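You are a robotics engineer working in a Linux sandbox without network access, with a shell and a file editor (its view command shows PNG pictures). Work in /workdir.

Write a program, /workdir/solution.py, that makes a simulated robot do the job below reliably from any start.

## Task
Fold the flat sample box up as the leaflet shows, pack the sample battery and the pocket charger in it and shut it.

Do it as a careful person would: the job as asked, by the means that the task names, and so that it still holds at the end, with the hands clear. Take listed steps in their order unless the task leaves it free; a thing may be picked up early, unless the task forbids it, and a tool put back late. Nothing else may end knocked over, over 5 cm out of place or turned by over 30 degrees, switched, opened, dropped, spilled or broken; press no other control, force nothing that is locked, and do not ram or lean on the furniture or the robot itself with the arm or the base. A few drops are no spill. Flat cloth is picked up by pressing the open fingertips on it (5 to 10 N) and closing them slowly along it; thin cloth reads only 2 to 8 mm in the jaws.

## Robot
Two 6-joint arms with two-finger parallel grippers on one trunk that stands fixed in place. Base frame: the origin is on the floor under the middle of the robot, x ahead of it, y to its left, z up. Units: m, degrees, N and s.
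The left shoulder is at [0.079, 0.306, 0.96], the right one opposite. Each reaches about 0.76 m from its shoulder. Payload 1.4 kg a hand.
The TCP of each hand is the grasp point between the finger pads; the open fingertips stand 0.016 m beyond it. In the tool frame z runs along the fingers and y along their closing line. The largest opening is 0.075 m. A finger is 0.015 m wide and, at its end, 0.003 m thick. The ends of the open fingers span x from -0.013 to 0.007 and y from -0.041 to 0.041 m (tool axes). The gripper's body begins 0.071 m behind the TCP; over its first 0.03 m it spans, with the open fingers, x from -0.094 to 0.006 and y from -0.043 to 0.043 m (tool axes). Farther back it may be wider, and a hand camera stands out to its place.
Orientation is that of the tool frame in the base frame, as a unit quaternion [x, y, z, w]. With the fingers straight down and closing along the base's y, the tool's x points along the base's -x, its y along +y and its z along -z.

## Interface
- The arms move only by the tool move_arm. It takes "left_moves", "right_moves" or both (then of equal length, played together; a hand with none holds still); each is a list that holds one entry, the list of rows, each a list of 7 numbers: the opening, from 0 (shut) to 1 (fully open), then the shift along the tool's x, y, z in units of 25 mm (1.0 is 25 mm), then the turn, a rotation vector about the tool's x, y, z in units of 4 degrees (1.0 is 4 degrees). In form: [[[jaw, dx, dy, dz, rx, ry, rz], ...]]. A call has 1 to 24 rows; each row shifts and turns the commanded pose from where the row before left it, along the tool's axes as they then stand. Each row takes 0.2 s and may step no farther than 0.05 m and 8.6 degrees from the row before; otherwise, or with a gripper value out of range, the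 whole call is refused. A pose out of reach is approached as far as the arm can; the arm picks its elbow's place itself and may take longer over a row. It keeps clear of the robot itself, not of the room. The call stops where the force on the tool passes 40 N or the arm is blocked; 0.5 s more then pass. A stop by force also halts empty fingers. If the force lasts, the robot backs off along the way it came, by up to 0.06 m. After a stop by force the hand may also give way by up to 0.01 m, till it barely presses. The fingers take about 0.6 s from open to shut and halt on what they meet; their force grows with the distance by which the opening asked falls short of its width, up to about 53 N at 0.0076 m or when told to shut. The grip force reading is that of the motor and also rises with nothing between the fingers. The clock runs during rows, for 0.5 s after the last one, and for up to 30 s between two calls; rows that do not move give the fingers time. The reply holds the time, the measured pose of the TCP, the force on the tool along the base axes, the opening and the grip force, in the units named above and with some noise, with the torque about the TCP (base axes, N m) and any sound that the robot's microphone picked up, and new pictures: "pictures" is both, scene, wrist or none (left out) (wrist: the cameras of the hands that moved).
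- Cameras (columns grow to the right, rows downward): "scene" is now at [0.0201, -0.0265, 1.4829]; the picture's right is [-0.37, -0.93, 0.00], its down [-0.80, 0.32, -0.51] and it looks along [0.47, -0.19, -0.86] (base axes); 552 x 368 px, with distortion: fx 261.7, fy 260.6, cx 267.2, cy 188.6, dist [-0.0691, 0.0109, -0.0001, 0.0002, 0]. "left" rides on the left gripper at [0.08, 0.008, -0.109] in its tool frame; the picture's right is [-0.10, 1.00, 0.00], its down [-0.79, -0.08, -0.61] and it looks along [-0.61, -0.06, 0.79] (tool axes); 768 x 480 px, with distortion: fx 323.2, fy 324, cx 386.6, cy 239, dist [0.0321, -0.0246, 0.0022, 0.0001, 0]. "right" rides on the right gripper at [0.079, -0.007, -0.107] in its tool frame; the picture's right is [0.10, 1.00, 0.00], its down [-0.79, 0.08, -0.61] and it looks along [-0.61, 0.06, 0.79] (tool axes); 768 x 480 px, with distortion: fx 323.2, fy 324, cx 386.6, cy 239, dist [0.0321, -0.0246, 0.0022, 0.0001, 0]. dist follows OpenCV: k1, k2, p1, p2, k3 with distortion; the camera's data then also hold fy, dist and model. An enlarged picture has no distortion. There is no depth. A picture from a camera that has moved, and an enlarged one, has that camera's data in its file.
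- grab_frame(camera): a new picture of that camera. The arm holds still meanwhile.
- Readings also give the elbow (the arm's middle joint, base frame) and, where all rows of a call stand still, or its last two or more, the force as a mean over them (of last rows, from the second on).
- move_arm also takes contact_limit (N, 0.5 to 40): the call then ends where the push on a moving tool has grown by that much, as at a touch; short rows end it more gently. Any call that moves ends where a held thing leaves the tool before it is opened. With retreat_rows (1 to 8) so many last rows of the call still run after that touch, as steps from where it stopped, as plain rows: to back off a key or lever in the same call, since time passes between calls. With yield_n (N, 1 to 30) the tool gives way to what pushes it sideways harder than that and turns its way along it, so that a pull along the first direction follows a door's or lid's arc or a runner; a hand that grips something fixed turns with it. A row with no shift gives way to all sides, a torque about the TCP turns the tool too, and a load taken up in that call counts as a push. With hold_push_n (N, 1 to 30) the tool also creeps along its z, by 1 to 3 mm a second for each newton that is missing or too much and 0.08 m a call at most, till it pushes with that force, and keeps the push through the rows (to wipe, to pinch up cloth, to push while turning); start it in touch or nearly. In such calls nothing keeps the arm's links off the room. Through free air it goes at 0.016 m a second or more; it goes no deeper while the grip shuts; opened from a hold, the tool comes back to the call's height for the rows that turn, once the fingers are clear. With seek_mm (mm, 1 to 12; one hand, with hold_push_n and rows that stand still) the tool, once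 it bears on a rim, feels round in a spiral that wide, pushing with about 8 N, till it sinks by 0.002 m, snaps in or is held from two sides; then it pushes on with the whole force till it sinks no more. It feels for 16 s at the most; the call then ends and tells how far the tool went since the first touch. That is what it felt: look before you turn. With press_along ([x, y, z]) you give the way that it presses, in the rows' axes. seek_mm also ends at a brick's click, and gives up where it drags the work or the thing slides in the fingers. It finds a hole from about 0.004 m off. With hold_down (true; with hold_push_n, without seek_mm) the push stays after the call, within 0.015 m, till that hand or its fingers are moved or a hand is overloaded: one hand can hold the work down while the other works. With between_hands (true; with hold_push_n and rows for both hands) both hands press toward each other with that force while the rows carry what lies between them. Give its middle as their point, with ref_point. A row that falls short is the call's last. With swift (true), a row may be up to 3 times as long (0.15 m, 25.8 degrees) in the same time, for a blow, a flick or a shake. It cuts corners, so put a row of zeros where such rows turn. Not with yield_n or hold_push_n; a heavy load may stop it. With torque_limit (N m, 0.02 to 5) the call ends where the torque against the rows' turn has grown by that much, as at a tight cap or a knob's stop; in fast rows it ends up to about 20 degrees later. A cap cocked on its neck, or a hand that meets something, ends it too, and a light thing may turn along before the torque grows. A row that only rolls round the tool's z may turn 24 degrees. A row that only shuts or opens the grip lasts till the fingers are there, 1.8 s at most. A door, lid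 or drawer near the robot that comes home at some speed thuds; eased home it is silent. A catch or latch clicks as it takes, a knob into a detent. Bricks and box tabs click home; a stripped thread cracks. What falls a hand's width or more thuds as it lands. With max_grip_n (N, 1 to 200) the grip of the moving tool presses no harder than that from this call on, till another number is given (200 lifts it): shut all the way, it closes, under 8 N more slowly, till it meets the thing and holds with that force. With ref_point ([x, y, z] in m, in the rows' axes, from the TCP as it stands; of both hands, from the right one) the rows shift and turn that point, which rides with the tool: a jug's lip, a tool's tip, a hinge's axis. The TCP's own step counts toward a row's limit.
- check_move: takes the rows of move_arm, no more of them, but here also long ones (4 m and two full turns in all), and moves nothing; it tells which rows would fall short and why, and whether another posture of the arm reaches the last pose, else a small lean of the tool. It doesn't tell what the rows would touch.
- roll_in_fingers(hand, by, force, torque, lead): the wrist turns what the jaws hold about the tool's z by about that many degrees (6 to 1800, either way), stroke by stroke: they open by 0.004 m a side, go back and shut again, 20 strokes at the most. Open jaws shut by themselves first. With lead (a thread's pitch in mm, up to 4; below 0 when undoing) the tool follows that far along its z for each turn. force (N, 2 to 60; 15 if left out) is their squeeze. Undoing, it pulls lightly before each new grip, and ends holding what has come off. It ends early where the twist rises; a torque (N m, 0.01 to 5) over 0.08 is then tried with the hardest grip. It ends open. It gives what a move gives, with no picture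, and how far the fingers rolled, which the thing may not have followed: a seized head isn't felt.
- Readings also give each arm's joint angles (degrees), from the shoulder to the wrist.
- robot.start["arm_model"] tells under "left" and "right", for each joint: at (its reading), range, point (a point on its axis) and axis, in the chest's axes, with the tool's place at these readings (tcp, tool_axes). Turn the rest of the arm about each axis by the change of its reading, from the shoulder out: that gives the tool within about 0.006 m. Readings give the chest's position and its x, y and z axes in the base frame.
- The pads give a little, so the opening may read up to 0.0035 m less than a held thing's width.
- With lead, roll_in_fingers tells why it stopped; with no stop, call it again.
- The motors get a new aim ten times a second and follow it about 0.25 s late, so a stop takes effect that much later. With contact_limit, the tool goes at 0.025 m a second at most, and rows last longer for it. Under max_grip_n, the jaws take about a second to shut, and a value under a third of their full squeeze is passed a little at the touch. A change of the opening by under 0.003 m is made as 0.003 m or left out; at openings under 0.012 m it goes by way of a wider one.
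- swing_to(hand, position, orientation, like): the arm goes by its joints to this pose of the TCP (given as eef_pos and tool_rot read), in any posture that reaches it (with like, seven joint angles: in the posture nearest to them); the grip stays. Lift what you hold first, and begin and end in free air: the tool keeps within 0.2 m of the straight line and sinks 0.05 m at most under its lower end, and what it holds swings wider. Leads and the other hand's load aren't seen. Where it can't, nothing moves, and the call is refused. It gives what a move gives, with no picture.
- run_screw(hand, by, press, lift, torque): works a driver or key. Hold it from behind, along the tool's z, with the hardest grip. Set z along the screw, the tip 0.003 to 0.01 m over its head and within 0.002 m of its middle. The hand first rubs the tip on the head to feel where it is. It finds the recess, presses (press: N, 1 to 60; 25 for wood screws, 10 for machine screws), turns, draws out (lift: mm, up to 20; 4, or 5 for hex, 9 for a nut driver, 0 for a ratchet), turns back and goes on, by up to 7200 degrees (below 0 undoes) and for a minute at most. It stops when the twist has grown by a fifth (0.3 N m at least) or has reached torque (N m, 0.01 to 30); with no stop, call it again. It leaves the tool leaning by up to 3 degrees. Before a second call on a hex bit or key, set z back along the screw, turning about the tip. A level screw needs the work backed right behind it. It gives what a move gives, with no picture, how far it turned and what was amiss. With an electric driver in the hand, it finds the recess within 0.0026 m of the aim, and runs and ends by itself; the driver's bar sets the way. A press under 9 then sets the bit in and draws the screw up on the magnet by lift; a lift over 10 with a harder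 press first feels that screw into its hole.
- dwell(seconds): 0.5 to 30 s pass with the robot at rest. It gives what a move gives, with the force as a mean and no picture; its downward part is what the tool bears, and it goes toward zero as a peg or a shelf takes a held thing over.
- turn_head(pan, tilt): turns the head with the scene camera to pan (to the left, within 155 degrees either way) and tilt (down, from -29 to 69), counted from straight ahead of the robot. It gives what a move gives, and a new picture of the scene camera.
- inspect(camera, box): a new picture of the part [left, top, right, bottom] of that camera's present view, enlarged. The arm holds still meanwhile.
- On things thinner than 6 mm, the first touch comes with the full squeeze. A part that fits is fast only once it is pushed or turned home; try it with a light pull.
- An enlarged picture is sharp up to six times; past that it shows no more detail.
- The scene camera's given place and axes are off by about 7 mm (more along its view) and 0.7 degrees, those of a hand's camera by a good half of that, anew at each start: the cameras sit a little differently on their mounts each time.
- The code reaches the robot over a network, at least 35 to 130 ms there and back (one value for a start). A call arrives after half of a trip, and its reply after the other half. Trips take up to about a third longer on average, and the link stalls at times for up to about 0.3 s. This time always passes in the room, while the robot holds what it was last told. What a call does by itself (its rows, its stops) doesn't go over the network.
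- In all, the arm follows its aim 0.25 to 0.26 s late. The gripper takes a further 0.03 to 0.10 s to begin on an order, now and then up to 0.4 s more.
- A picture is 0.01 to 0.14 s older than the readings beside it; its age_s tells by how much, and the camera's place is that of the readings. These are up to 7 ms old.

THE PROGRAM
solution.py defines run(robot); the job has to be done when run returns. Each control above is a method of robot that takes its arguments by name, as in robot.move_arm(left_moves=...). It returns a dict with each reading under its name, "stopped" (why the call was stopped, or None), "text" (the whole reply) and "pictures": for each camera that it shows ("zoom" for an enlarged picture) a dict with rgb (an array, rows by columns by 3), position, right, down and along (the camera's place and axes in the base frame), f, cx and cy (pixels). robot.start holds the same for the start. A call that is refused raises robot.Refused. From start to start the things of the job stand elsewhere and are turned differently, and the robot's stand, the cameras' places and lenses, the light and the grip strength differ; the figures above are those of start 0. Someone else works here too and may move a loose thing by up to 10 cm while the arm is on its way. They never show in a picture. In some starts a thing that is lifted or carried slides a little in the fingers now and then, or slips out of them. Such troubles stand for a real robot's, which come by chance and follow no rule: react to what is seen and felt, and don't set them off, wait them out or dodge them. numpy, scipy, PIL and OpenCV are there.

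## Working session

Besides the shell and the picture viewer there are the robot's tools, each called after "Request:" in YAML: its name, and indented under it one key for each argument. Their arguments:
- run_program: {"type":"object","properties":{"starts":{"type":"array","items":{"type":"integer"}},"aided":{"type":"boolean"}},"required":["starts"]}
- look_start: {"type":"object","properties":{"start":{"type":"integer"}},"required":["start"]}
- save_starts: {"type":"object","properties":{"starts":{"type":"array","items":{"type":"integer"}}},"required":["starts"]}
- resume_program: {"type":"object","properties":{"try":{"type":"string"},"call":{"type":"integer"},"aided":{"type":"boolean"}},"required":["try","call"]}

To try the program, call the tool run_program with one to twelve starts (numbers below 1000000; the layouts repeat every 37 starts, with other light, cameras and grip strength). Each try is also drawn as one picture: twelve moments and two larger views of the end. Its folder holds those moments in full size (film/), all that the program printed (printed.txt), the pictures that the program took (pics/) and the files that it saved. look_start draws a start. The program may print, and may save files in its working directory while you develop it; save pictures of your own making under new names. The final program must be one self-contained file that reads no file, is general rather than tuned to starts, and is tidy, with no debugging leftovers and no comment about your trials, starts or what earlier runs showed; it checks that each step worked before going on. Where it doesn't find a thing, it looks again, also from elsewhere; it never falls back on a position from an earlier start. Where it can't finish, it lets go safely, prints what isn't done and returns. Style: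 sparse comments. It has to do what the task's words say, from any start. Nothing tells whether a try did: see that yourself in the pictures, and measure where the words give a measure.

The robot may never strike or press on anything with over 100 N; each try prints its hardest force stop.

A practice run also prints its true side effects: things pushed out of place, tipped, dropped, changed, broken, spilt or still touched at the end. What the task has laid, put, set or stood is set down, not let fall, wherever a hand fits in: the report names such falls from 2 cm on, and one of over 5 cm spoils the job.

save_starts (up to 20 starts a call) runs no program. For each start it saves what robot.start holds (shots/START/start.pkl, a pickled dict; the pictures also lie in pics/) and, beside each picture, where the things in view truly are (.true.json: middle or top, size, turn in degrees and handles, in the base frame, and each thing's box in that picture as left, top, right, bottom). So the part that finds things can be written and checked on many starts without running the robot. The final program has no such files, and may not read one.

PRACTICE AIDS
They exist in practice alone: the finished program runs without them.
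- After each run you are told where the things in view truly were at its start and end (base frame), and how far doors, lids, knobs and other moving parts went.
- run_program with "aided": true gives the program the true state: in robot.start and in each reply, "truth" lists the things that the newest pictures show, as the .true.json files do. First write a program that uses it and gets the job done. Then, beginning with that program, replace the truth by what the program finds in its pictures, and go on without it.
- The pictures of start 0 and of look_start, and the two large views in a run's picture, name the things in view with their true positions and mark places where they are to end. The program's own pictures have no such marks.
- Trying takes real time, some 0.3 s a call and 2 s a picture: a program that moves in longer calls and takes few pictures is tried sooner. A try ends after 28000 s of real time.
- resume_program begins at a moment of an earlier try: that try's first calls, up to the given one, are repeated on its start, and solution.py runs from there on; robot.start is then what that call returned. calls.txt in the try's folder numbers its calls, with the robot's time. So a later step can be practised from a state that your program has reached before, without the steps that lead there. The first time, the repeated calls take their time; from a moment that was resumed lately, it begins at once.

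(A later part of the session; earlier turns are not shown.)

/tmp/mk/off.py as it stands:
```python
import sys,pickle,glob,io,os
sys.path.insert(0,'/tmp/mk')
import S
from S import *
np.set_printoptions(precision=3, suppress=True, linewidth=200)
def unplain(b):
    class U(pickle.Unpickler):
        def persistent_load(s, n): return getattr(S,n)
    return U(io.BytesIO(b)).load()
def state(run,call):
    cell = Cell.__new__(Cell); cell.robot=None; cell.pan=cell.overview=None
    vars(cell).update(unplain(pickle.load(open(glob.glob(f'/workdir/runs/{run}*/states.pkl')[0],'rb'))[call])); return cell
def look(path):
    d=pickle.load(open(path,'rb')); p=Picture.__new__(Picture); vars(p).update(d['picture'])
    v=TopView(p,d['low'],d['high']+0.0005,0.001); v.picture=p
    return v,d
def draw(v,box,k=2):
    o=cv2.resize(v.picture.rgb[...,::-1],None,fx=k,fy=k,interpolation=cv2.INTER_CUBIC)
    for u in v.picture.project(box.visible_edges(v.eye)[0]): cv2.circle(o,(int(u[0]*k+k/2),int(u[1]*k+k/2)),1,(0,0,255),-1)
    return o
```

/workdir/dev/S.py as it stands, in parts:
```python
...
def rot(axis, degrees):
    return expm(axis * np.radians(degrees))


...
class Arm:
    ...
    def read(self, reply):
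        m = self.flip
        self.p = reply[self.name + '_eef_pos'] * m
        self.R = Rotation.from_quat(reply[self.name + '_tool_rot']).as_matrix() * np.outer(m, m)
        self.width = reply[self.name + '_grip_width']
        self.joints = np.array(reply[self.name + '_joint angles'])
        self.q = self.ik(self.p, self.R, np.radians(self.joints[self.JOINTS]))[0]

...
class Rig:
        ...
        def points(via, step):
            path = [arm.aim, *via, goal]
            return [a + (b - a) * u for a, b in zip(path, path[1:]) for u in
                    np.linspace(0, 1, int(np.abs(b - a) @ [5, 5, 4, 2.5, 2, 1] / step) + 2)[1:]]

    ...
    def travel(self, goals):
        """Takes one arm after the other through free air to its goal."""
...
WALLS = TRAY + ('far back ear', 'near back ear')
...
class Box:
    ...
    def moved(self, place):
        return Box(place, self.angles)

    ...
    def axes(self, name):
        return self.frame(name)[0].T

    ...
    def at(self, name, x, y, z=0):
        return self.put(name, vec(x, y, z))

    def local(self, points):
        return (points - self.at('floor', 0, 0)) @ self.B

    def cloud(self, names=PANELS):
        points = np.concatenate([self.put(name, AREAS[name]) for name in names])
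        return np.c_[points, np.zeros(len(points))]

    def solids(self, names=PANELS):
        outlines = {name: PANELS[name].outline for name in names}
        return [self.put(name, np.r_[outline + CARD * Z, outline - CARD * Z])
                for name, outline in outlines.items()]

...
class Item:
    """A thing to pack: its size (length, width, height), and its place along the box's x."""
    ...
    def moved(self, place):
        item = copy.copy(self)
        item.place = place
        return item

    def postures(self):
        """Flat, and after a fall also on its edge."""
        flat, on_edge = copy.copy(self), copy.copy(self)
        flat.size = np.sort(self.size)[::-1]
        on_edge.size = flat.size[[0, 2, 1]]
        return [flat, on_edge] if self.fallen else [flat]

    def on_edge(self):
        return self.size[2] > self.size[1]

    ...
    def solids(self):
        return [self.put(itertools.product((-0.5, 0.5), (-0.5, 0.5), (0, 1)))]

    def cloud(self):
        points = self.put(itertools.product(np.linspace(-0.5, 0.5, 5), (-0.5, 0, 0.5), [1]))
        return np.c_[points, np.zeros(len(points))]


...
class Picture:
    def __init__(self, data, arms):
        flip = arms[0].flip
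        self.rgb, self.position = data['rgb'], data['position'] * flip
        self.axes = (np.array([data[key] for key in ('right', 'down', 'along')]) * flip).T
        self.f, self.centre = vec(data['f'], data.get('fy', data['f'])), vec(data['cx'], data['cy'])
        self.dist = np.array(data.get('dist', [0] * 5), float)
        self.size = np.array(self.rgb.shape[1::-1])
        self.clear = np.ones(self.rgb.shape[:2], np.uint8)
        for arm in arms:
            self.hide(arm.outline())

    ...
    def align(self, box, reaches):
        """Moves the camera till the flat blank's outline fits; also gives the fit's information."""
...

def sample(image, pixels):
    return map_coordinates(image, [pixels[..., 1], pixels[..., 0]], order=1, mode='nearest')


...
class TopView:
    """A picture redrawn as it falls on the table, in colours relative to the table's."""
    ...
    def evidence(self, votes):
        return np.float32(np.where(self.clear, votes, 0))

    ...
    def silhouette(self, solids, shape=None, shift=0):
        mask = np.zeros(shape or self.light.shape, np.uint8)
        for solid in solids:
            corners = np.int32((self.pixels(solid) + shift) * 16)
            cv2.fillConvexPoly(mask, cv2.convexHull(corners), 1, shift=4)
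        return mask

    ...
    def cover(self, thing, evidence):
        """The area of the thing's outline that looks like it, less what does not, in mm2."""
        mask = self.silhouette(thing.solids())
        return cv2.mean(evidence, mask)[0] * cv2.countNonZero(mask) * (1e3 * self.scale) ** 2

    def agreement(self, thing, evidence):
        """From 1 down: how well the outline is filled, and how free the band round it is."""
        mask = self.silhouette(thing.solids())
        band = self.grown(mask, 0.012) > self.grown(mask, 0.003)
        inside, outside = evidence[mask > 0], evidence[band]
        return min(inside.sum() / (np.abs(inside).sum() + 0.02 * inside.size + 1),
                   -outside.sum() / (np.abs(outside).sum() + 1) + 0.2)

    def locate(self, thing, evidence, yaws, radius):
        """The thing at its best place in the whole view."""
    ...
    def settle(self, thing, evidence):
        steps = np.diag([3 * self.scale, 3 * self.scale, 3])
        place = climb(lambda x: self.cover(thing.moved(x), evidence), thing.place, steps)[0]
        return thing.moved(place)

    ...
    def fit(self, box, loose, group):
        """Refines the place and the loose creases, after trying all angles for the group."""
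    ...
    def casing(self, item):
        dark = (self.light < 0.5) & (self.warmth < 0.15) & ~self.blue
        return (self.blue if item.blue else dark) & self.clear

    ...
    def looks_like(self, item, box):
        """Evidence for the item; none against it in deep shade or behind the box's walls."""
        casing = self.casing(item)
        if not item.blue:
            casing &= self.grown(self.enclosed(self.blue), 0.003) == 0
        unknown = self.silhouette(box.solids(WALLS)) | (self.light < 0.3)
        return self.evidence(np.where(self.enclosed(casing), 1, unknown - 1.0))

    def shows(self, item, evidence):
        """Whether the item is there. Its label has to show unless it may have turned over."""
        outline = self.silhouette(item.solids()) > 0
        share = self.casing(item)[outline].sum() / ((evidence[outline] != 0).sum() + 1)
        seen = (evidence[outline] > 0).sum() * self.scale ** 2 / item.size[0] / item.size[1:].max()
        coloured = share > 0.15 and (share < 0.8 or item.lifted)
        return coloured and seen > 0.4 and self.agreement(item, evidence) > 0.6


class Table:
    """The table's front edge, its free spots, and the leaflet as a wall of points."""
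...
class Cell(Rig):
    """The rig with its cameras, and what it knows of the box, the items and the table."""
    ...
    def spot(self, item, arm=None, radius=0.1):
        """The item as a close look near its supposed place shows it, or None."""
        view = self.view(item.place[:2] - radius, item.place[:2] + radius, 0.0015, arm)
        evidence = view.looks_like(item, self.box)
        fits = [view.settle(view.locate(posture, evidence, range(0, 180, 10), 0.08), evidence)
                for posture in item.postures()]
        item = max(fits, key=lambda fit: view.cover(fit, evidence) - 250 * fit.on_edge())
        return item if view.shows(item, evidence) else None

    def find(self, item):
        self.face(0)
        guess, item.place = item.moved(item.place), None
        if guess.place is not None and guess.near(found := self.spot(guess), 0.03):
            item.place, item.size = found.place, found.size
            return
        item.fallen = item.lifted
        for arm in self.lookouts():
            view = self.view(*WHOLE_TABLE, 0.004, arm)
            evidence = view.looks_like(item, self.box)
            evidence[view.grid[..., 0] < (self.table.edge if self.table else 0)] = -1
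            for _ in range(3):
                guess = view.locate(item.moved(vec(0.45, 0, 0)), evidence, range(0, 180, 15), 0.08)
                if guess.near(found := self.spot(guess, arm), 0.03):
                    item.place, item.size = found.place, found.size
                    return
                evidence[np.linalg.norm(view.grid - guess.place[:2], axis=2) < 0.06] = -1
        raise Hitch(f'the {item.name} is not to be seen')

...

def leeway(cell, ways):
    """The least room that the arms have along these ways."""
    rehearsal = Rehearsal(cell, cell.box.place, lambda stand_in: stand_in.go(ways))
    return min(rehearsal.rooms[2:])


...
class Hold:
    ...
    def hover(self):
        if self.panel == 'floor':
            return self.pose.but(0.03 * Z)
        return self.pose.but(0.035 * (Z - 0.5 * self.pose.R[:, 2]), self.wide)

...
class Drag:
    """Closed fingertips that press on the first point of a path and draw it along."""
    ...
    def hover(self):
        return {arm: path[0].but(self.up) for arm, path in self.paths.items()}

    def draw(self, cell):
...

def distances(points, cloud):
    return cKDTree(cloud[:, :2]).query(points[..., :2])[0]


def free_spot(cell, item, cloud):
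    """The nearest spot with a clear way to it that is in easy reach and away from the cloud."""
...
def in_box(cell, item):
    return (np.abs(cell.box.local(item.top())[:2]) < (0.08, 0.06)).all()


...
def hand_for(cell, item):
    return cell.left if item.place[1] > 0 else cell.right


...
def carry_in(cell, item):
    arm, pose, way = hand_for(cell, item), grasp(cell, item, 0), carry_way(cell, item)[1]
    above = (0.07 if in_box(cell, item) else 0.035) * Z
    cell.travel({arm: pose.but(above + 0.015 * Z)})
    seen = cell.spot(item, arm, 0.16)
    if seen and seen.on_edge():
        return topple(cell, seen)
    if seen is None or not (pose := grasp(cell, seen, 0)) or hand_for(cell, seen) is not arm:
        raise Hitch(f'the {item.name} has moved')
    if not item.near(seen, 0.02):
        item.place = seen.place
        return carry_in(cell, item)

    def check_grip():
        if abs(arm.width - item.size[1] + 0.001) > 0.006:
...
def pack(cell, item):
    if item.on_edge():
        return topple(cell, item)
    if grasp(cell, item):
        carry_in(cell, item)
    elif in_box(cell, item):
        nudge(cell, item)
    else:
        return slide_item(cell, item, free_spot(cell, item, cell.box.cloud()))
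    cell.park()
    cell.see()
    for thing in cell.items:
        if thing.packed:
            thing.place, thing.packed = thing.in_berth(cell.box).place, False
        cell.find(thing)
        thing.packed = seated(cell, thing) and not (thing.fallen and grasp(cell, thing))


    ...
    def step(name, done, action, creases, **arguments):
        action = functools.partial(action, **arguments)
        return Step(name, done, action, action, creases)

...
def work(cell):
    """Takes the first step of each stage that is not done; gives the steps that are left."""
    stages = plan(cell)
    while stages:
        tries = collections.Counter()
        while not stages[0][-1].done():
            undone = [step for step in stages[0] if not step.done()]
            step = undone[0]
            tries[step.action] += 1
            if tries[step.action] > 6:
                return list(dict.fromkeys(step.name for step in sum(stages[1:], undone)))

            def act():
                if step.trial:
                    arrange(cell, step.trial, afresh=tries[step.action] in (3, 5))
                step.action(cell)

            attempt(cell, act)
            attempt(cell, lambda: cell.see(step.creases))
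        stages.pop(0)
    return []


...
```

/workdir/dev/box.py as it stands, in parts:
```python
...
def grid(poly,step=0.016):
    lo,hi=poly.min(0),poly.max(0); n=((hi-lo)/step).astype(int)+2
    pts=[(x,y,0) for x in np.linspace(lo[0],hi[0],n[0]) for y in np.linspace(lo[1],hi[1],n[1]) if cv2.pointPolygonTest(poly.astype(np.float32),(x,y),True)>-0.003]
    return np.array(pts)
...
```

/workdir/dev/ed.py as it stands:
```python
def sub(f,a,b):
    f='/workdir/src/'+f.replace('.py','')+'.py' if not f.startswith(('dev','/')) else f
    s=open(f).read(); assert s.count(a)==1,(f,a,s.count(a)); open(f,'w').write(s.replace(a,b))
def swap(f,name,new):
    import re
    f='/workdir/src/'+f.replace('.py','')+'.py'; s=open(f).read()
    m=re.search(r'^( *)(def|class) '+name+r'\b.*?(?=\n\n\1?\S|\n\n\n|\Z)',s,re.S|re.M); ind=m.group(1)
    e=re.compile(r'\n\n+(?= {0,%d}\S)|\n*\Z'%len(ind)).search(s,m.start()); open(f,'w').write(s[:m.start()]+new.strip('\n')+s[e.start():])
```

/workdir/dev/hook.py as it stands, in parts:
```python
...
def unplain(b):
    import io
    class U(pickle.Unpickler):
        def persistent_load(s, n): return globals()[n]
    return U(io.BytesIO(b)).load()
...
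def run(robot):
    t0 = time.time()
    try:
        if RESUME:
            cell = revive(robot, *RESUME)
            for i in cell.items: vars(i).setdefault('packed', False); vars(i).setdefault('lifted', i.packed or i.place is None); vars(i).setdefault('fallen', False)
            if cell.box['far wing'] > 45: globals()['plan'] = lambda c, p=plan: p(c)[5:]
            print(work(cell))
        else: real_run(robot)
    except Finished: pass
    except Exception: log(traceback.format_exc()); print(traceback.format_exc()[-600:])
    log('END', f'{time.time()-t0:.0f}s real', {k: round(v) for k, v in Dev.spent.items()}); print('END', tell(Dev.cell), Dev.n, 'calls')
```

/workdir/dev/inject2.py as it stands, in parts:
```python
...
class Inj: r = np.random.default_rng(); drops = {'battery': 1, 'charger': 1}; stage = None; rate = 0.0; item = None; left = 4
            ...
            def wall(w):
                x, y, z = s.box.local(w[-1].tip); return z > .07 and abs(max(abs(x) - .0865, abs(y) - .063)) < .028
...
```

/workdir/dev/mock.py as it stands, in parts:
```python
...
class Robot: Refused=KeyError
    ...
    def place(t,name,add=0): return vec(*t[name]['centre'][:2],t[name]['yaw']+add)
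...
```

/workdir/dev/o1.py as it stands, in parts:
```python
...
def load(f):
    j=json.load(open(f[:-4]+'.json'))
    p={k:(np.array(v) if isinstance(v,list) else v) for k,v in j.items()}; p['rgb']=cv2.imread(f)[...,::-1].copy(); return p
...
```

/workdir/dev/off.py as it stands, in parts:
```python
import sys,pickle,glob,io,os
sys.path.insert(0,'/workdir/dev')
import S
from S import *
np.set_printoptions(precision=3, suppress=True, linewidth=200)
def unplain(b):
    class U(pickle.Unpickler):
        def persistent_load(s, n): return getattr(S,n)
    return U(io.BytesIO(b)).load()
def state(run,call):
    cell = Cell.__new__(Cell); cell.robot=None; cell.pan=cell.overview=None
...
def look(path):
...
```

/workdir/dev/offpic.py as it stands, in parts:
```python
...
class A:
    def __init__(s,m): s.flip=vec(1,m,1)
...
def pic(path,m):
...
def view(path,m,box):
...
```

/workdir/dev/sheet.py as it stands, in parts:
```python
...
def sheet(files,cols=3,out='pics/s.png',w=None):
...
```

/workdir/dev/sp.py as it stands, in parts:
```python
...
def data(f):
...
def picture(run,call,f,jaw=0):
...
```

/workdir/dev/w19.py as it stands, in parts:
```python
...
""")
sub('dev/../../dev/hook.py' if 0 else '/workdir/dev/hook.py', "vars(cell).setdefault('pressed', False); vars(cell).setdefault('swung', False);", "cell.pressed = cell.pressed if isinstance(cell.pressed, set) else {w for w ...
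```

View /workdir/pics/s.png

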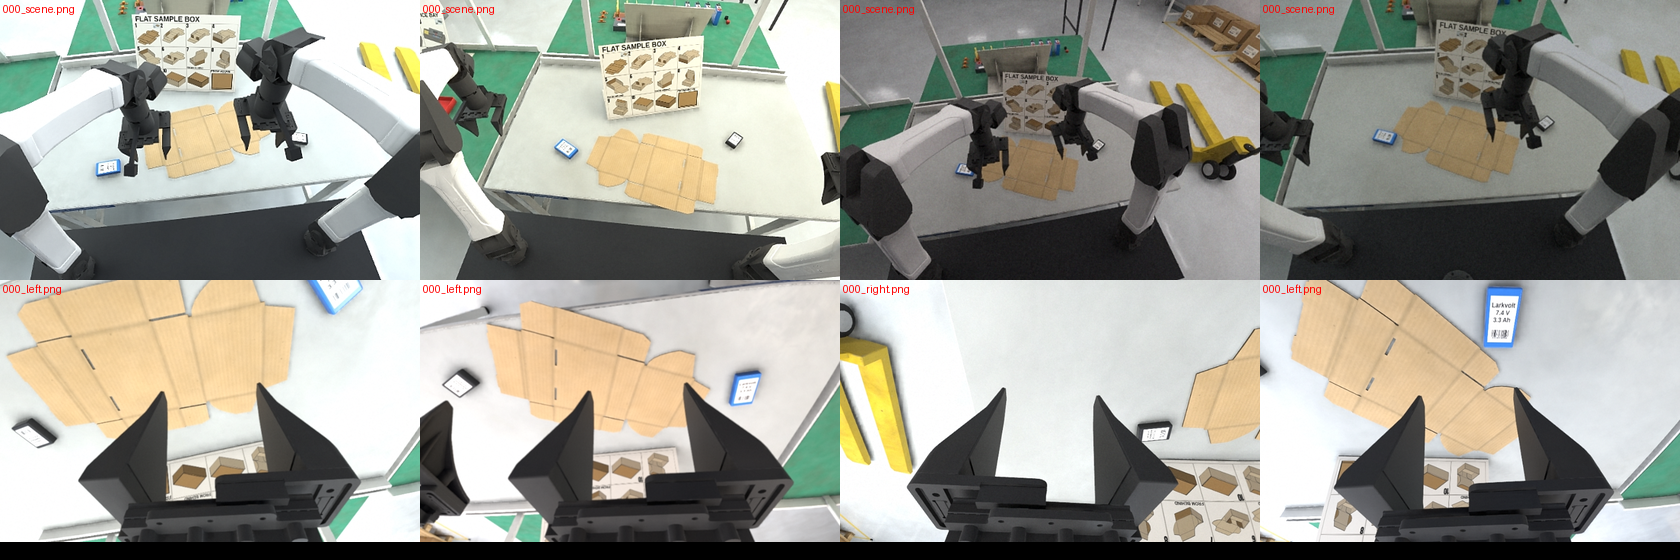

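```bash
cd /workdir && cat > /tmp/e.py <<'E'
import sys; sys.path.insert(0,'/workdir/dev')
from ed import *
sub('d_sight',"self.rgb, self.position = data['rgb'], data['position'] * flip","self.rgb, self.position = unclipped(data['rgb']), data['position'] * flip")
sub('d_sight','''def sample(image, pixels):''','''def unclipped(rgb):
    """Where a picture is blown out, the card keeps only a faint tint; this deepens it again."""
    if (rgb.min(2) > 248).mean() < 0.25:
        return rgb
    yellow, blue = np.float32(rgb[..., :2].min(2)), rgb[..., 2]
    tint = np.clip((yellow - 235) / 15, 0, 1) * (1 - np.exp(np.minimum(blue - yellow + 2, 0) / 6))
    return np.dstack([rgb[..., :2], np.uint8(np.minimum(blue, 255 - 90 * tint))])


def sample(image, pixels):''')
E
python3 /tmp/e.py; ./build; cat > /tmp/t.py <<'E'
import sys; sys.path.insert(0,'/workdir/dev')
from offpic import *
d='/workdir/runs/088_start224/pics/'
b=Box((0.42,-0.002,-11))
v=view(d+'016_zoom',-1,b); f=v.fit(b,set(),()); print(f.place,v.agreement(f,v.card)); fit=v.picture.align(f,(8,5,4,3,3,3)); print(fit and fit[0].position-v.picture.position)
p=pic(d+'007_zoom',1); w=TopView(p,*WHOLE_TABLE,.004); bb=w.settle(w.locate(Box((.42,0,0)),w.card,range(-180,180,6),.34),w.card); print(bb.place,w.agreement(bb,w.card))
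its=[]
for it in Cell.__init__.__globals__['Item']('battery',(.085,.05,.017),True,0),Item('charger',(.068,.044,.018),False,0):
    ev=w.looks_like(it,bb); g=w.locate(it.moved(vec(.45,0,0)),ev,range(0,180,15),.08); print(g.place,w.agreement(g,ev)); its.append(g)
t=Table(w,[bb]+its); print(t.edge,len(t.spots),t.wall[:,0].min(),t.wall[:-1,1].min(),t.wall[:-1,1].max())
for n in (2,39,76):
    r=sorted(glob.glob(f'/workdir/runs/*_start{n}/states.pkl'))
    if r:
        s=pickle.load(open(r[-1],'rb')); t=unplain(s[min(s)])['table']; print(n,t.edge,len(t.spots),t.wall[:,0].min(),t.wall[:-1,1].min(),t.wall[:-1,1].max())
Image.fromarray(np.hstack([v.picture.rgb[:368],p.rgb[:368]])).save('/workdir/pics/s.png')
E
python3 /tmp/t.py
```

```text
[  0.435   0.    -10.812] 0.8863602
[0.02  0.01  0.008]
[   0.435    0.    -169.125] 0.95343876
[  0.56   -0.056 105.   ] -0.84447575
[ 0.168 -0.42  90.   ] 0.17309417
0.22600000000000006 4259 0.3280000000000002 -0.4199999999999997 0.08400000000000074
2 0.22400000000000006 4193 0.6120000000000004 -0.09599999999999942 0.352000000000001
39 0.20800000000000005 3876 0.6040000000000004 -0.09999999999999942 0.364000000000001
76 0.21200000000000005 3864 0.6040000000000004 -0.11599999999999944 0.348000000000001
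```

View /workdir/pics/s.png

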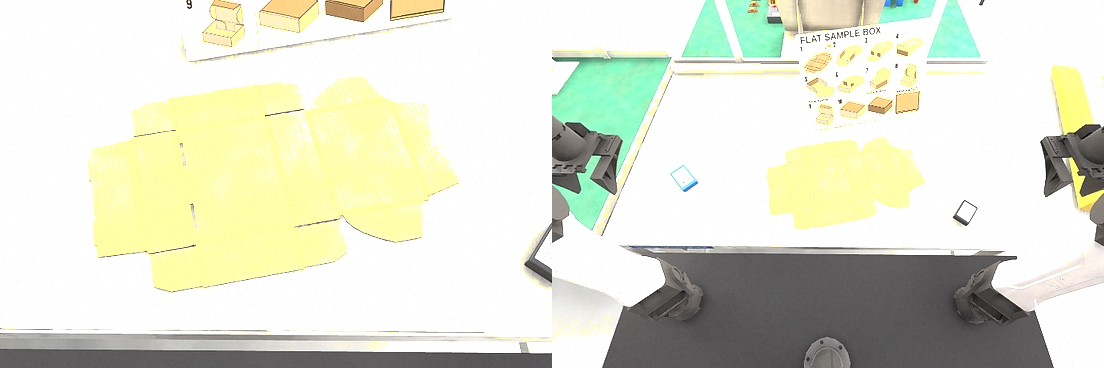

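```bash
cd /workdir && cat > /tmp/t2.py <<'E'
import glob,numpy as np
from PIL import Image
def st(f):
    g=np.array(Image.open(f).convert('RGB'))[...,1]; return (g>250).mean(),(g>250).sum()/max(1,(g>200).sum())
print([(f.split('/')[-1][:-4],)+tuple(np.round(st(f),2)) for f in sorted(glob.glob('runs/088_start224/pics/*.png'))[:24]])
R=sorted(((st(f)[1],st(f)[0],f) for f in glob.glob('shots/*/pics/000_*.png')+glob.glob('runs/086_start165/pics/*.png')+glob.glob('runs/086_start157/pics/*_right.png')),reverse=True)
for r in [r for r in R if r[1]>.15][:10]: print(np.round(r[:2],2),r[2])
E
python3 /tmp/t2.py | sed 's/np.float64//g'
```

```text
[('000_left', (0.01), (0.02)), ('000_right', (0.0), (0.0)), ('000_scene', (0.5), (0.82)), ('006_scene', (0.65), (0.89)), ('007_zoom', (0.63), (0.88)), ('008_scene', (0.65), (0.86)), ('009_zoom', (0.66), (0.86)), ('010_scene', (0.7), (0.92)), ('011_zoom', (0.7), (0.92)), ('013_left', (0.04), (0.06)), ('015_scene', (0.65), (0.89)), ('016_zoom', (0.87), (0.96)), ('017_zoom', (0.63), (0.89)), ('018_zoom', (0.55), (0.9)), ('019_scene', (0.65), (0.86)), ('020_zoom', (0.66), (0.86)), ('021_scene', (0.65), (0.89)), ('022_zoom', (0.55), (0.9)), ('023_scene', (0.7), (0.92)), ('024_zoom', (0.7), (0.92)), ('025_scene', (0.65), (0.89)), ('026_zoom', (0.56), (0.9)), ('028_left', (0.04), (0.07)), ('030_zoom', (0.87), (0.96))]
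[0.56 0.4 ] shots/462/pics/000_right.png
[0.5  0.24] shots/487/pics/000_scene.png
[0.41 0.18] shots/482/pics/000_left.png
[0.41 0.21] runs/086_start157/pics/000_right.png
[0.37 0.26] shots/375/pics/000_left.png
[0.35 0.18] shots/469/pics/000_right.png
[0.31 0.18] shots/8/pics/000_right.png
[0.28 0.18] shots/5/pics/000_left.png
[0.25 0.17] shots/39/pics/000_right.png
```

```bash
cd /workdir && cat > /tmp/e.py <<'E'
import sys; sys.path.insert(0,'/workdir/dev')
from ed import *
swap('d_sight','unclipped','''
def unclipped(rgb):
    """In a blown-out picture, white stands for much more than it reads: darkens all the rest."""
    green = rgb[..., 1]
    if (green > 250).mean() < max(0.3, 0.75 * (green > 200).mean()):
        return rgb
    return np.uint8(np.interp(rgb, (0, 240, 252), (0, 165, 255)))
''')
E
python3 /tmp/e.py; ./build; python3 /tmp/t.py
```

```text
[  0.435   0.001 -10.812] 0.778778
[0.019 0.012 0.01 ]
[   0.435    0.    -169.125] 0.9135733
[ 0.44   0.468 45.   ] 0.6651121
[  0.316  -0.412 135.   ] 0.2085315
0.22400000000000006 4566 0.6440000000000005 -0.35999999999999965 0.08800000000000074
2 0.22400000000000006 4193 0.6120000000000004 -0.09599999999999942 0.352000000000001
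39 0.20800000000000005 3876 0.6040000000000004 -0.09999999999999942 0.364000000000001
76 0.21200000000000005 3864 0.6040000000000004 -0.11599999999999944 0.348000000000001
```

View /workdir/pics/s.png

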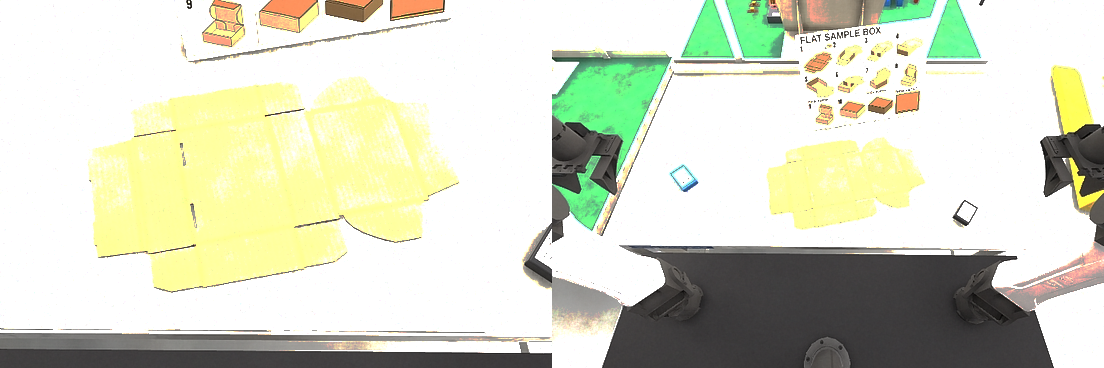

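```bash
cd /workdir && sed -i 's/np.interp(rgb, (0, 240, 252), (0, 165, 255))/np.interp(rgb, (0, 246, 253), (0, 165, 255))/' src/d_sight.py && ./build && python3 /tmp/t.py | head -6; for s in 225 226 229; do echo "## $s"; awk '/DROP|STOPPED/{p=1} p' runs/088_start$s/log.txt | grep -vE "\] see |agreement|injected" | cut -c1-130 | head -34; done
```

```text
[  0.436   0.001 -10.812] 0.93742925
[0.018 0.009 0.007]
[   0.435    0.    -169.125] 0.96868753
[ 0.44   0.464 45.   ] 0.824103
[  0.32   -0.412 135.   ] 0.3475525
0.22400000000000006 4549 0.6400000000000005 -0.35999999999999965 0.08800000000000074
## 225
[395 944s] STOPPED stopped in row 8 (left hand): the held thing left the tool; the commanded pose is now the measured one | t: 944
[395 944s] HITCH ('stopped in row 8 (left hand): the held thing left the tool; the commanded pose is now the measured one',) go:35
[402 953s] ===== packing the battery
[404 953s] find battery [  0.306   0.396 102.25 ] F err(1,6,-3) z0.748 tilt0
[405 953s] carry_in battery
[413 969s] DROP battery [-0.096  0.005  0.079]
[420 979s] ===== packing the battery
[422 979s] find battery [ 0.258 -0.029 88.5  ] F err(-8,6,0) z0.748 tilt180
[423 979s] move_box [  0.425  -0.053 -12.5  ]
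[434 1002s] carry_in battery
[446 1024s] find battery [ 0.394 -0.04  78.5  ]  err(-8,3,-0) z0.751 tilt180
[448 1024s] ===== packing the charger
[449 1024s] carry_in charger
[457 1040s] DROP charger [ 0.036 -0.068  0.078]
[464 1049s] ===== packing the charger
[466 1049s] find charger [  0.475  -0.15  169.875] F err(-11,11,-3) z0.762 tilt90
[466 1049s] slide_item charger [ 0.448 -0.232]
[478 1070s] find charger [  0.452  -0.245 168.5  ] EDGEF err(-13,3,-2) z0.762 tilt90
[478 1070s] topple charger
[486 1087s] ===== packing the charger
[489 1087s] find charger [  0.442  -0.293 168.125] EDGEF err(-15,3,6) z0.762 tilt90
[489 1087s] move_box [ 0.4   -0.048  0.   ]
[498 1108s] topple charger
[506 1125s] ===== packing the charger
[509 1125s] find charger [  0.431  -0.341 165.5  ] EDGEF err(-15,2,14) z0.762 tilt90
[509 1125s] topple charger
[517 1140s] ===== packing the charger
[520 1140s] find charger [  0.421  -0.387 165.5  ] EDGEF err(-16,3,-32) z0.762 tilt90
[520 1140s] move_box [  0.4    -0.048 -12.5  ]
[530 1165s] topple charger
[536 1177s] ===== packing the charger
[539 1177s] find charger [  0.408  -0.431 163.25 ] EDGEF err(-19,2,-17) z0.762 tilt90
[539 1177s] topple charger
[549 1194s] END 1083s real {'swing_to': 3, 'move_arm': 702, 'turn_head': 1, 'inspect': 82, 'grab_frame': 18, 'dwell': 173}
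## 226
[423 990s] DROP battery [-0.068  0.003  0.077]
[430 999s] ===== packing the battery
[432 999s] find battery [ 0.385  0.    74.5  ] F err(-11,-8,72) z0.768 tilt90
[433 999s] carry_in battery
[435 1004s] topple battery
[436 1017s] HITCH ('row 18 (row 18: the arm would meet the other arm; short by 0.011 m and 1.0 degrees)',) go:354 < travel:442 < t
[444 1028s] ===== packing the battery
[446 1028s] move_box [ 0.4   -0.048  0.   ]
[457 1048s] find battery [ 0.346 -0.051 90.375] F err(-14,-13,74) z0.768 tilt90
[458 1048s] carry_in battery
[460 1053s] topple battery
[469 1067s] find battery [ 0.365 -0.05  93.   ] F err(-13,-12,1) z0.751 tilt180
[471 1067s] ===== packing the battery
[473 1067s] carry_in battery
[485 1087s] find battery [ 0.369 -0.049 90.   ]  err(-12,-11,-1) z0.751 tilt180
[487 1087s] ===== packing the charger
[488 1087s] slide_item charger [ 0.508 -0.28 ]
[500 1107s] find charger [ 0.506 -0.277 34.125]  err(-14,-12,1) z0.749 tilt0
[501 1107s] ===== packing the charger
[502 1107s] carry_in charger
[510 1124s] DROP charger [ 0.036 -0.039  0.08 ]
[517 1133s] ===== packing the charger
[520 1133s] find charger [  0.448  -0.091 126.   ] F err(2,-18,36) z0.775 tilt51
[520 1133s] move_box [  0.4    -0.048 -12.5  ]
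[530 1153s] find charger [ 0.428 -0.084 75.875] F err(-12,-13,-1) z0.752 tilt0
[530 1153s] carry_in charger
[542 1173s] find battery [ 0.369 -0.043 77.375]  err(-13,-11,0) z0.751 tilt180
[543 1173s] find charger [ 0.439 -0.061 76.625]  err(-13,-13,1) z0.752 tilt0
[544 1173s] ===== tucking the flap in
[544 1173s] move_box [ 0.4   -0.048  0.   ]
[577 1255s] ===== shutting the lid
[584 1279s] END 1197s real {'swing_to': 3, 'turn_head': 1, 'inspect': 85, 'move_arm': 762, 'grab_frame': 15, 'dwell': 180}
## 229
[446 1042s] DROP battery [-0.065  0.003  0.077]
[453 1052s] ===== packing the battery
[455 1052s] find battery [ 0.377 -0.037 76.25 ] F err(-2,2,1) z0.751 tilt180
[456 1052s] nudge battery
[470 1086s] find battery [ 0.386 -0.038 75.5  ] F err(-1,2,0) z0.751 tilt180
[472 1086s] ===== packing the battery
[474 1086s] move_box [ 0.4   -0.048  2.5  ]
[483 1105s] find battery [ 0.362 -0.047 89.25 ] F err(-2,1,2) z0.751 tilt180
[484 1105s] carry_in battery
[496 1124s] find battery [ 0.365 -0.05  93.   ]  err(-1,1,1) z0.751 tilt180
[498 1124s] ===== packing the charger
[499 1124s] carry_in charger
[507 1142s] DROP charger [ 0.036 -0.064  0.079]
[514 1150s] ===== packing the charger
[516 1150s] find charger [ 0.475 -0.12  90.375] F err(36,-8,-3) z0.811 tilt7
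[516 1150s] slide_item charger [ 0.472 -0.22 ]
[526 1171s] find charger [  0.471  -0.217 161.875] F err(12,-17,1) z0.765 tilt90
[526 1171s] carry_in charger
[530 1184s] HITCH ('the charger is not in the hand',) check_grip:1929 < carry_in:1933 < pack:1971
[537 1192s] ===== packing the charger
[538 1192s] find charger [  0.475  -0.208 164.375] EDGEF err(3,-1,0) z0.765 tilt90
[538 1192s] move_box [ 0.4   -0.048  0.   ]
[550 1214s] find charger [ 0.457 -0.104  0.75 ] EDGEF err(15,-3,-3) z0.765 tilt90
[550 1214s] topple charger
[560 1234s] ===== packing the charger
[564 1234s] find charger [ 0.463 -0.059 10.75 ] EDGEF err(22,1,-3) z0.765 tilt90
[564 1234s] topple charger
[572 1250s] ===== packing the charger
[573 1250s] find charger [ 0.435 -0.053  7.   ] F err(1,0,2) z0.752 tilt180
[573 1250s] move_box [ 0.4   -0.048 20.   ]
[582 1269s] find charger [ 0.449 -0.07  21.5  ] F err(3,-2,2) z0.752 tilt180
[582 1269s] carry_in charger
[586 1281s] HITCH ('the charger is not in the hand',) check_grip:1929 < carry_in:1933 < pack:1971
[593 1291s] ===== packing the charger
```

```bash
cd /workdir && for s in 230 231 233; do echo "## $s"; awk '/DROP charger|STOPPED/{p=1} p' runs/088_start$s/log.txt | grep -vE "\] see |agreement|injected|=====" | cut -c1-130 | head -34; done
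```

```text
## 230
[506 1154s] DROP charger [-0.075  0.004  0.079]
[530 1170s] find charger [ 0.74   0.251 82.625] F err(407,236,-8) z0.779 tilt74
[530 1170s] slide_item charger [0.484 0.428]
[533 1183s] HITCH ('the charger has moved',) slide_item:1744 < pack:1975 < act:2077 < attempt:2054
[545 1196s] move_box [  0.4    -0.048 -12.5  ]
[572 1232s] find charger [ 0.328 -0.003 79.5  ] EDGEF err(9,25,76) z0.765 tilt90
[572 1232s] topple charger
[599 1256s] find charger [  0.724   0.246 108.5  ] EDGEF err(395,277,28) z0.766 tilt128
[599 1256s] topple charger
[605 1268s] HITCH ('a pose is out of reach',) legs:311 < rows:321 < go:340
[633 1291s] find charger [  0.722   0.246 103.75 ] EDGEF err(393,277,24) z0.766 tilt128
[633 1291s] move_box [ 0.4   -0.048  2.5  ]
[645 1310s] find charger [ 0.327 -0.041 91.875] F err(-8,7,-2) z0.764 tilt138
[645 1310s] carry_in charger
[647 1314s] topple charger
[649 1319s] HITCH ("row 7 (row 7: the arm would meet the robot's body; short by 0.004 m and 1.0 degrees)",) go:354 < draw:1722 < t
[657 1328s] carry_in charger
[659 1332s] topple charger
[661 1337s] HITCH ("row 7 (row 7: the arm would meet the robot's body; short by 0.004 m and 1.0 degrees)",) go:354 < draw:1722 < t
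[668 1346s] END 1214s real {'swing_to': 4, 'move_arm': 767, 'turn_head': 13, 'inspect': 87, 'grab_frame': 19, 'dwell': 165}
## 231
[511 1155s] DROP charger [-0.063  0.004  0.078]
[535 1172s] find charger [ 0.397  0.009 67.   ] F err(2,20,2) z0.769 tilt180
[535 1172s] carry_in charger
[537 1177s] HITCH ('the charger has moved',) carry_in:1922 < pack:1971
[564 1198s] find charger [ 0.399  0.012 68.5  ] F err(4,23,4) z0.769 tilt180
[564 1198s] move_box [ 0.4   -0.048  0.   ]
[599 1234s] HITCH ('the charger is not to be seen',) find:1109 < arrange:1842 < act:2076 < attempt:2054
[629 1253s] HITCH ('the charger is not to be seen',) find:1109 < arrange:1842 < act:2076 < attempt:2054
[659 1272s] HITCH ('the charger is not to be seen',) find:1109 < arrange:1842 < act:2076 < attempt:2054
[689 1291s] HITCH ('the charger is not to be seen',) find:1109 < arrange:1842 < act:2076 < attempt:2054
[693 1294s] END 1202s real {'swing_to': 6, 'move_arm': 734, 'turn_head': 19, 'inspect': 101, 'grab_frame': 35, 'dwell': 172}
## 233
[523 1171s] DROP charger [0.087 0.003 0.076]
[532 1180s] find charger [ 0.489 -0.118  8.875] F err(39,-4,2) z0.808 tilt0
[532 1180s] slide_item charger [ 0.496 -0.244]
[544 1199s] find charger [ 0.442 -0.097 13.5  ] EDGEF err(6,-3,-72) z0.765 tilt90
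[544 1199s] move_box [ 0.43  -0.048  0.   ]
[555 1220s] find charger [ 0.514 -0.059 87.5  ] F err(17,3,84) z0.765 tilt90
[555 1220s] slide_item charger [ 0.496 -0.22 ]
[567 1245s] find charger [ 0.489 -0.248 69.75 ] F err(16,-3,76) z0.765 tilt90
[567 1245s] carry_in charger
[569 1248s] carry_in charger
[573 1258s] HITCH ('the charger is not in the hand',) check_grip:1929 < carry_in:1933 < carry_in:1925
[581 1266s] find charger [ 0.495 -0.251 72.625] F err(16,-4,84) z0.765 tilt90
[581 1266s] slide_item charger [ 0.496 -0.388]
[592 1287s] find charger [ 0.486 -0.377 56.625] F err(17,-7,82) z0.765 tilt90
[592 1287s] carry_in charger
[594 1290s] carry_in charger
[596 1294s] HITCH ('the charger has moved',) carry_in:1922 < carry_in:1925
[608 1302s] find charger [ 0.483 -0.378 54.75 ] F err(17,-8,82) z0.765 tilt90
[608 1302s] slide_item charger [ 0.436 -0.508]
[639 1334s] find charger [  0.765  -0.27  123.75 ] F err(353,223,3) z0.765 tilt90
[639 1334s] move_box [ 0.43  -0.048  0.   ]
[642 1340s] HITCH ('the box has moved',) approach:1145 < move_box:1786 < arrange:1856 < act:2076 < attempt:2054
[655 1351s] find charger [ 0.435 -0.511  8.25 ] F err(23,-18,67) z0.765 tilt90
[655 1351s] slide_item charger [ 0.448 -0.58 ]
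[667 1373s] find charger [ 0.399 -0.326  0.75 ] EDGEF err(-17,182,87) z0.765 tilt90
[667 1373s] slide_item charger [ 0.46  -0.592]
[698 1401s] find charger [  0.755  -0.263 113.375] F err(176,455,22) z0.765 tilt90
[698 1401s] move_box [ 0.43  -0.048 -7.5  ]
[701 1407s] HITCH ('the box has moved',) approach:1145 < move_box:1786 < arrange:1856 < act:2076 < attempt:2054
[709 1419s] END 1297s real {'swing_to': 7, 'move_arm': 823, 'turn_head': 6, 'inspect': 100, 'grab_frame': 27, 'dwell': 166}
```

```bash
cd /workdir && cat > dev/z11.py <<'E'
from offpic import *
import re
from multiprocessing import Pool
def job(d):
    lines=[l.split() for l in open(d+'/calls.txt')]
    calls=[int(l[0]) for l in lines if re.search('inspect|grab_frame|turn_head',' '.join(l))]
    pics=sorted((f for f in glob.glob(d+'/pics/*.png') if not os.path.basename(f).startswith('000')),key=lambda f:int(os.path.basename(f).split('_')[0]))
    m=dict(zip(calls,pics)); states=pickle.load(open(d+'/states.pkl','rb')); looks={int(f[-8:-4]):f for f in glob.glob(d+'/look*.pkl')}
    out=[]
    for c,name,pl,err,z,tilt in re.findall(r'\[(\d+) \d+s\] find (\w+) \[(.*?)\] \w*F err\((.*?)\) z([\d.]+) tilt(\d+)',open(d+'/log.txt').read()):
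        c=int(c)
        if c not in m or 'zoom' not in m[c]: continue
        st=unplain(states[max(k for k in states if k<=c)]); lk=pickle.load(open(looks[max(k for k in looks if k<=c)],'rb')); box=Box(*lk['after'])
        p=pic(m[c][:-4],st['arms'][0].flip[1]); (shift,turn),axes=st['head_error'],p.axes; p=p.moved(axes@shift,axes@turn@axes.T)
        pl=np.array(pl.split(),float); v=TopView(p,pl[:2]-.1,pl[:2]+.1,.0015)
        it=[i for i in st['items'] if i.name==name][0].moved(pl); it.fallen=True; ev=v.looks_like(it,box)
        fits=[v.settle(v.locate(a,ev,range(0,180,10),.08),ev) for a in it.postures()]
        o=v.silhouette(fits[0].solids())>0; share=v.casing(it)[o].sum()/((ev[o]!=0).sum()+1)
        out.append((int(tilt),v.cover(fits[1],ev)-v.cover(fits[0],ev),f'{d[14:]} {c} {name} z{z} share {share:.2f} loc {box.local(fits[0].top())[:2]}',m[c]))
    return out
if __name__=='__main__':
    R=sorted(sum(Pool(2).map(job,[d for d in sorted(glob.glob('runs/088_start*')) if '224' not in d]),[]))
    for t,d,s,f in R: print(t,f'{d:5.0f}',s)
    from sheet import sheet
    sheet([f for t,d,s,f in R if t==90 and d<250][:12],4,w=320)
E
python3 -c "import sys; sys.path.insert(0,'dev'); exec(open('dev/z11.py').read())"
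```

```text
0 -1237 228 554 charger z0.749 share 0.43 loc [-0.198  0.05 ]
0 -1143 230 473 battery z0.748 share 0.44 loc [-0.036 -0.173]
0 -1098 228 453 battery z0.748 share 0.44 loc [-0.024 -0.172]
0 -1084 225 404 battery z0.748 share 0.43 loc [-0.106  0.425]
0 -1030 233 532 charger z0.808 share 0.41 loc [0.103 0.042]
0 -1006 230 464 battery z0.748 share 0.41 loc [-0.036 -0.115]
0  -749 223 514 charger z0.749 share 0.51 loc [ 0.057 -0.248]
0  -650 232 538 charger z0.749 share 0.95 loc [ 0.028 -0.159]
0  -648 232 528 charger z0.749 share 0.96 loc [ 0.058 -0.141]
0   -68 226 530 charger z0.752 share 0.38 loc [ 0.031 -0.025]
7  -763 229 516 charger z0.811 share 0.48 loc [ 0.073 -0.079]
49    94 228 440 battery z0.778 share 0.53 loc [-0.015 -0.099]
51  -322 226 520 charger z0.775 share 0.50 loc [ 0.044 -0.042]
90   -25 226 432 battery z0.768 share 0.95 loc [-0.062 -0.006]
90   -18 226 457 battery z0.768 share 0.86 loc [-0.058 -0.001]
90     0 225 466 charger z0.762 share 0.78 loc [ 0.067 -0.089]
90     2 233 655 charger z0.765 share 0.81 loc [ 0.099 -0.014]
90     2 233 555 charger z0.765 share 0.77 loc [ 0.081 -0.013]
90     5 233 567 charger z0.765 share 0.81 loc [ 0.059 -0.203]
90     7 233 581 charger z0.765 share 0.81 loc [ 0.091 -0.028]
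90    20 222 471 battery z0.768 share 0.82 loc [-0.062  0.026]
90    22 233 592 charger z0.765 share 0.77 loc [ 0.135 -0.148]
90    29 233 608 charger z0.765 share 0.76 loc [ 0.096 -0.027]
90   158 229 526 charger z0.765 share 0.92 loc [ 0.064 -0.174]
90   263 233 667 charger z0.765 share 0.26 loc [-0.077  0.   ]
90   608 233 544 charger z0.765 share 0.66 loc [0.079 0.016]
90   774 229 564 charger z0.765 share 0.68 loc [ 0.076 -0.055]
90   871 229 538 charger z0.765 share 0.68 loc [ 0.086 -0.05 ]
90   884 229 550 charger z0.765 share 0.65 loc [ 0.079 -0.053]
90  1003 225 539 charger z0.762 share 0.76 loc [ 0.102 -0.378]
90  1123 225 520 charger z0.762 share 0.73 loc [ 0.025 -0.349]
90  1192 225 509 charger z0.762 share 0.70 loc [ 0.035 -0.3  ]
90  1238 225 489 charger z0.762 share 0.66 loc [ 0.074 -0.239]
90  1325 225 478 charger z0.762 share 0.60 loc [ 0.075 -0.189]
138  -616 230 645 charger z0.764 share 1.21 loc [-0.074  0.01 ]
180 -2135 233 485 battery z0.748 share 0.95 loc [-0.168  0.009]
180 -1998 223 447 battery z0.748 share 0.94 loc [-0.151 -0.005]
180 -1894 227 440 battery z0.748 share 0.94 loc [-0.178  0.007]
180 -1881 227 454 battery z0.748 share 0.95 loc [-0.138 -0.252]
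180 -1636 225 422 battery z0.748 share 0.94 loc [-0.153  0.002]
180 -1094 222 551 charger z0.749 share 0.94 loc [ 0.04  -0.202]
180 -1060 222 542 charger z0.749 share 0.94 loc [ 0.038 -0.174]
180 -1044 227 499 charger z0.749 share 0.95 loc [ 0.089 -0.15 ]
180  -880 222 533 charger z0.749 share 0.95 loc [ 0.039 -0.126]
180  -844 229 483 battery z0.751 share 0.95 loc [-0.037  0.002]
180  -844 229 573 charger z0.752 share 1.00 loc [ 0.039 -0.042]
180  -803 226 469 battery z0.751 share 0.94 loc [-0.037  0.001]
180  -745 232 495 battery z0.751 share 0.93 loc [-0.038  0.003]
180  -715 229 470 battery z0.751 share 0.95 loc [-0.036  0.003]
180  -664 232 482 battery z0.751 share 0.96 loc [-0.037  0.003]
180  -641 222 486 battery z0.751 share 0.87 loc [-0.025  0.018]
180  -549 229 594 charger z0.752 share 1.00 loc [ 0.039 -0.045]
180  -544 229 582 charger z0.752 share 1.00 loc [ 0.038 -0.044]
180  -382 231 449 battery z0.751 share 0.91 loc [-0.033  0.022]
180  -362 229 455 battery z0.751 share 0.96 loc [-0.045  0.002]
180  -320 232 468 battery z0.751 share 0.98 loc [-0.048  0.   ]
180  -317 231 464 battery z0.751 share 0.90 loc [-0.033  0.006]
180  -295 231 479 battery z0.751 share 0.87 loc [-0.033  0.005]
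180  -252 222 500 battery z0.751 share 0.86 loc [-0.025  0.013]
```

View /workdir/pics/s.png

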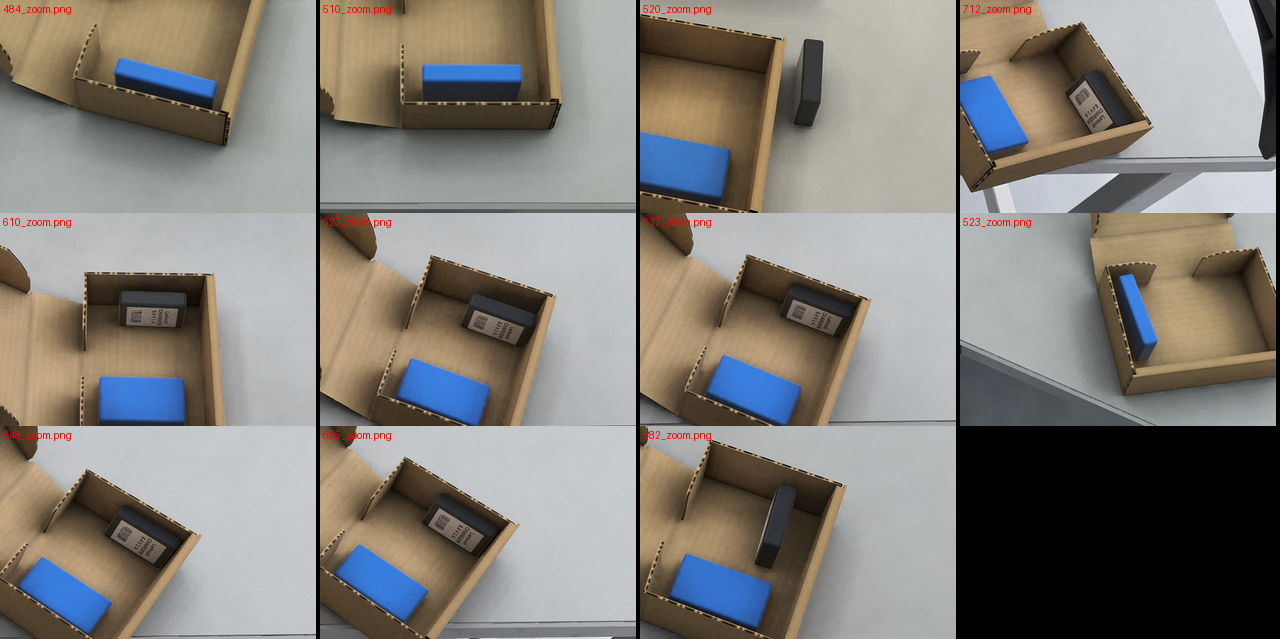

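```bash
cd /workdir && cat > /tmp/e.py <<'E'
import sys; sys.path.insert(0,'/workdir/dev')
from ed import *
sub('e_cell','''        item = max(fits, key=lambda fit: view.cover(fit, evidence) - 250 * fit.on_edge())
        return item if view.shows(item, evidence) else None
''','''        return max((fit for fit in fits if view.shows(fit, evidence)), default=None,
                   key=lambda fit: view.cover(fit, evidence) + 50 * fit.on_edge())
''')
sub('d_sight',"coloured = share > 0.15 and (share < 0.8 or item.lifted)","coloured = share > (0.5 if item.on_edge() else 0.15) and (share < 0.8 or item.lifted)")
sub('e_cell','''            evidence[view.grid[..., 0] < (self.table.edge if self.table else 0)] = -1
''','''            if item.fallen:
                evidence[distances(view.grid, self.table.spots) > 0.07] = -1
''')
sub('g_job','''def distances(points, cloud):
    return cKDTree(cloud[:, :2]).query(points[..., :2])[0]


''','')
sub('e_cell','''def leeway(cell, ways):''','''def distances(points, cloud):
    return cKDTree(cloud[:, :2]).query(points[..., :2])[0]


def leeway(cell, ways):''')
sub('g_job',"< (0.08, 0.06)).all()","< (0.087, 0.065)).all()")
swap('g_job','topple','''
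def topple(cell, item, arm):
    """Lays an item that has come to stand on its edge flat again, toward the open side."""
    top, across = item.top(), rot(Z, item.place[2]) @ Y
    if (across @ (cell.box.at('floor', 0, 0) - top) > 0) != in_box(cell, item):
        across = -across
    behind = max(0.003, min(distances(top, cell.box.cloud(WALLS)) - 0.014, 0.022))
    path = top - 0.011 * Z + np.outer((-behind, 0.015, 0.04), across)
    drag = Drag(cell, 1, {arm: [path]})
    cell.travel(drag.hover())
    drag.draw(cell)
''')
sub('g_job',"return topple(cell, seen)","return topple(cell, seen, arm)")
sub('g_job',"return topple(cell, item)","return topple(cell, item, hand_for(cell, item))")
sub('g_job',"tries[step.action] > 6","tries[step.action] > 8")
sub('g_job',"afresh=tries[step.action] in (3, 5)","afresh=tries[step.action] in (3, 5, 7)")
sub('dev/hook.py',"for i in cell.items: vars(i).setdefault('packed', False);","for i in cell.items: vars(i).setdefault('packed', False);") 
E
python3 /tmp/e.py; ./build "RESUME=('088_start225',464)"; awk 'length>100' dev/S.py; grep -n "def step\|step.name" src/g_job.py
```

```text
311:    def step(name, done, action, creases, **arguments):
387:                return list(dict.fromkeys(step.name for step in sum(stages[1:], undone)))
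```

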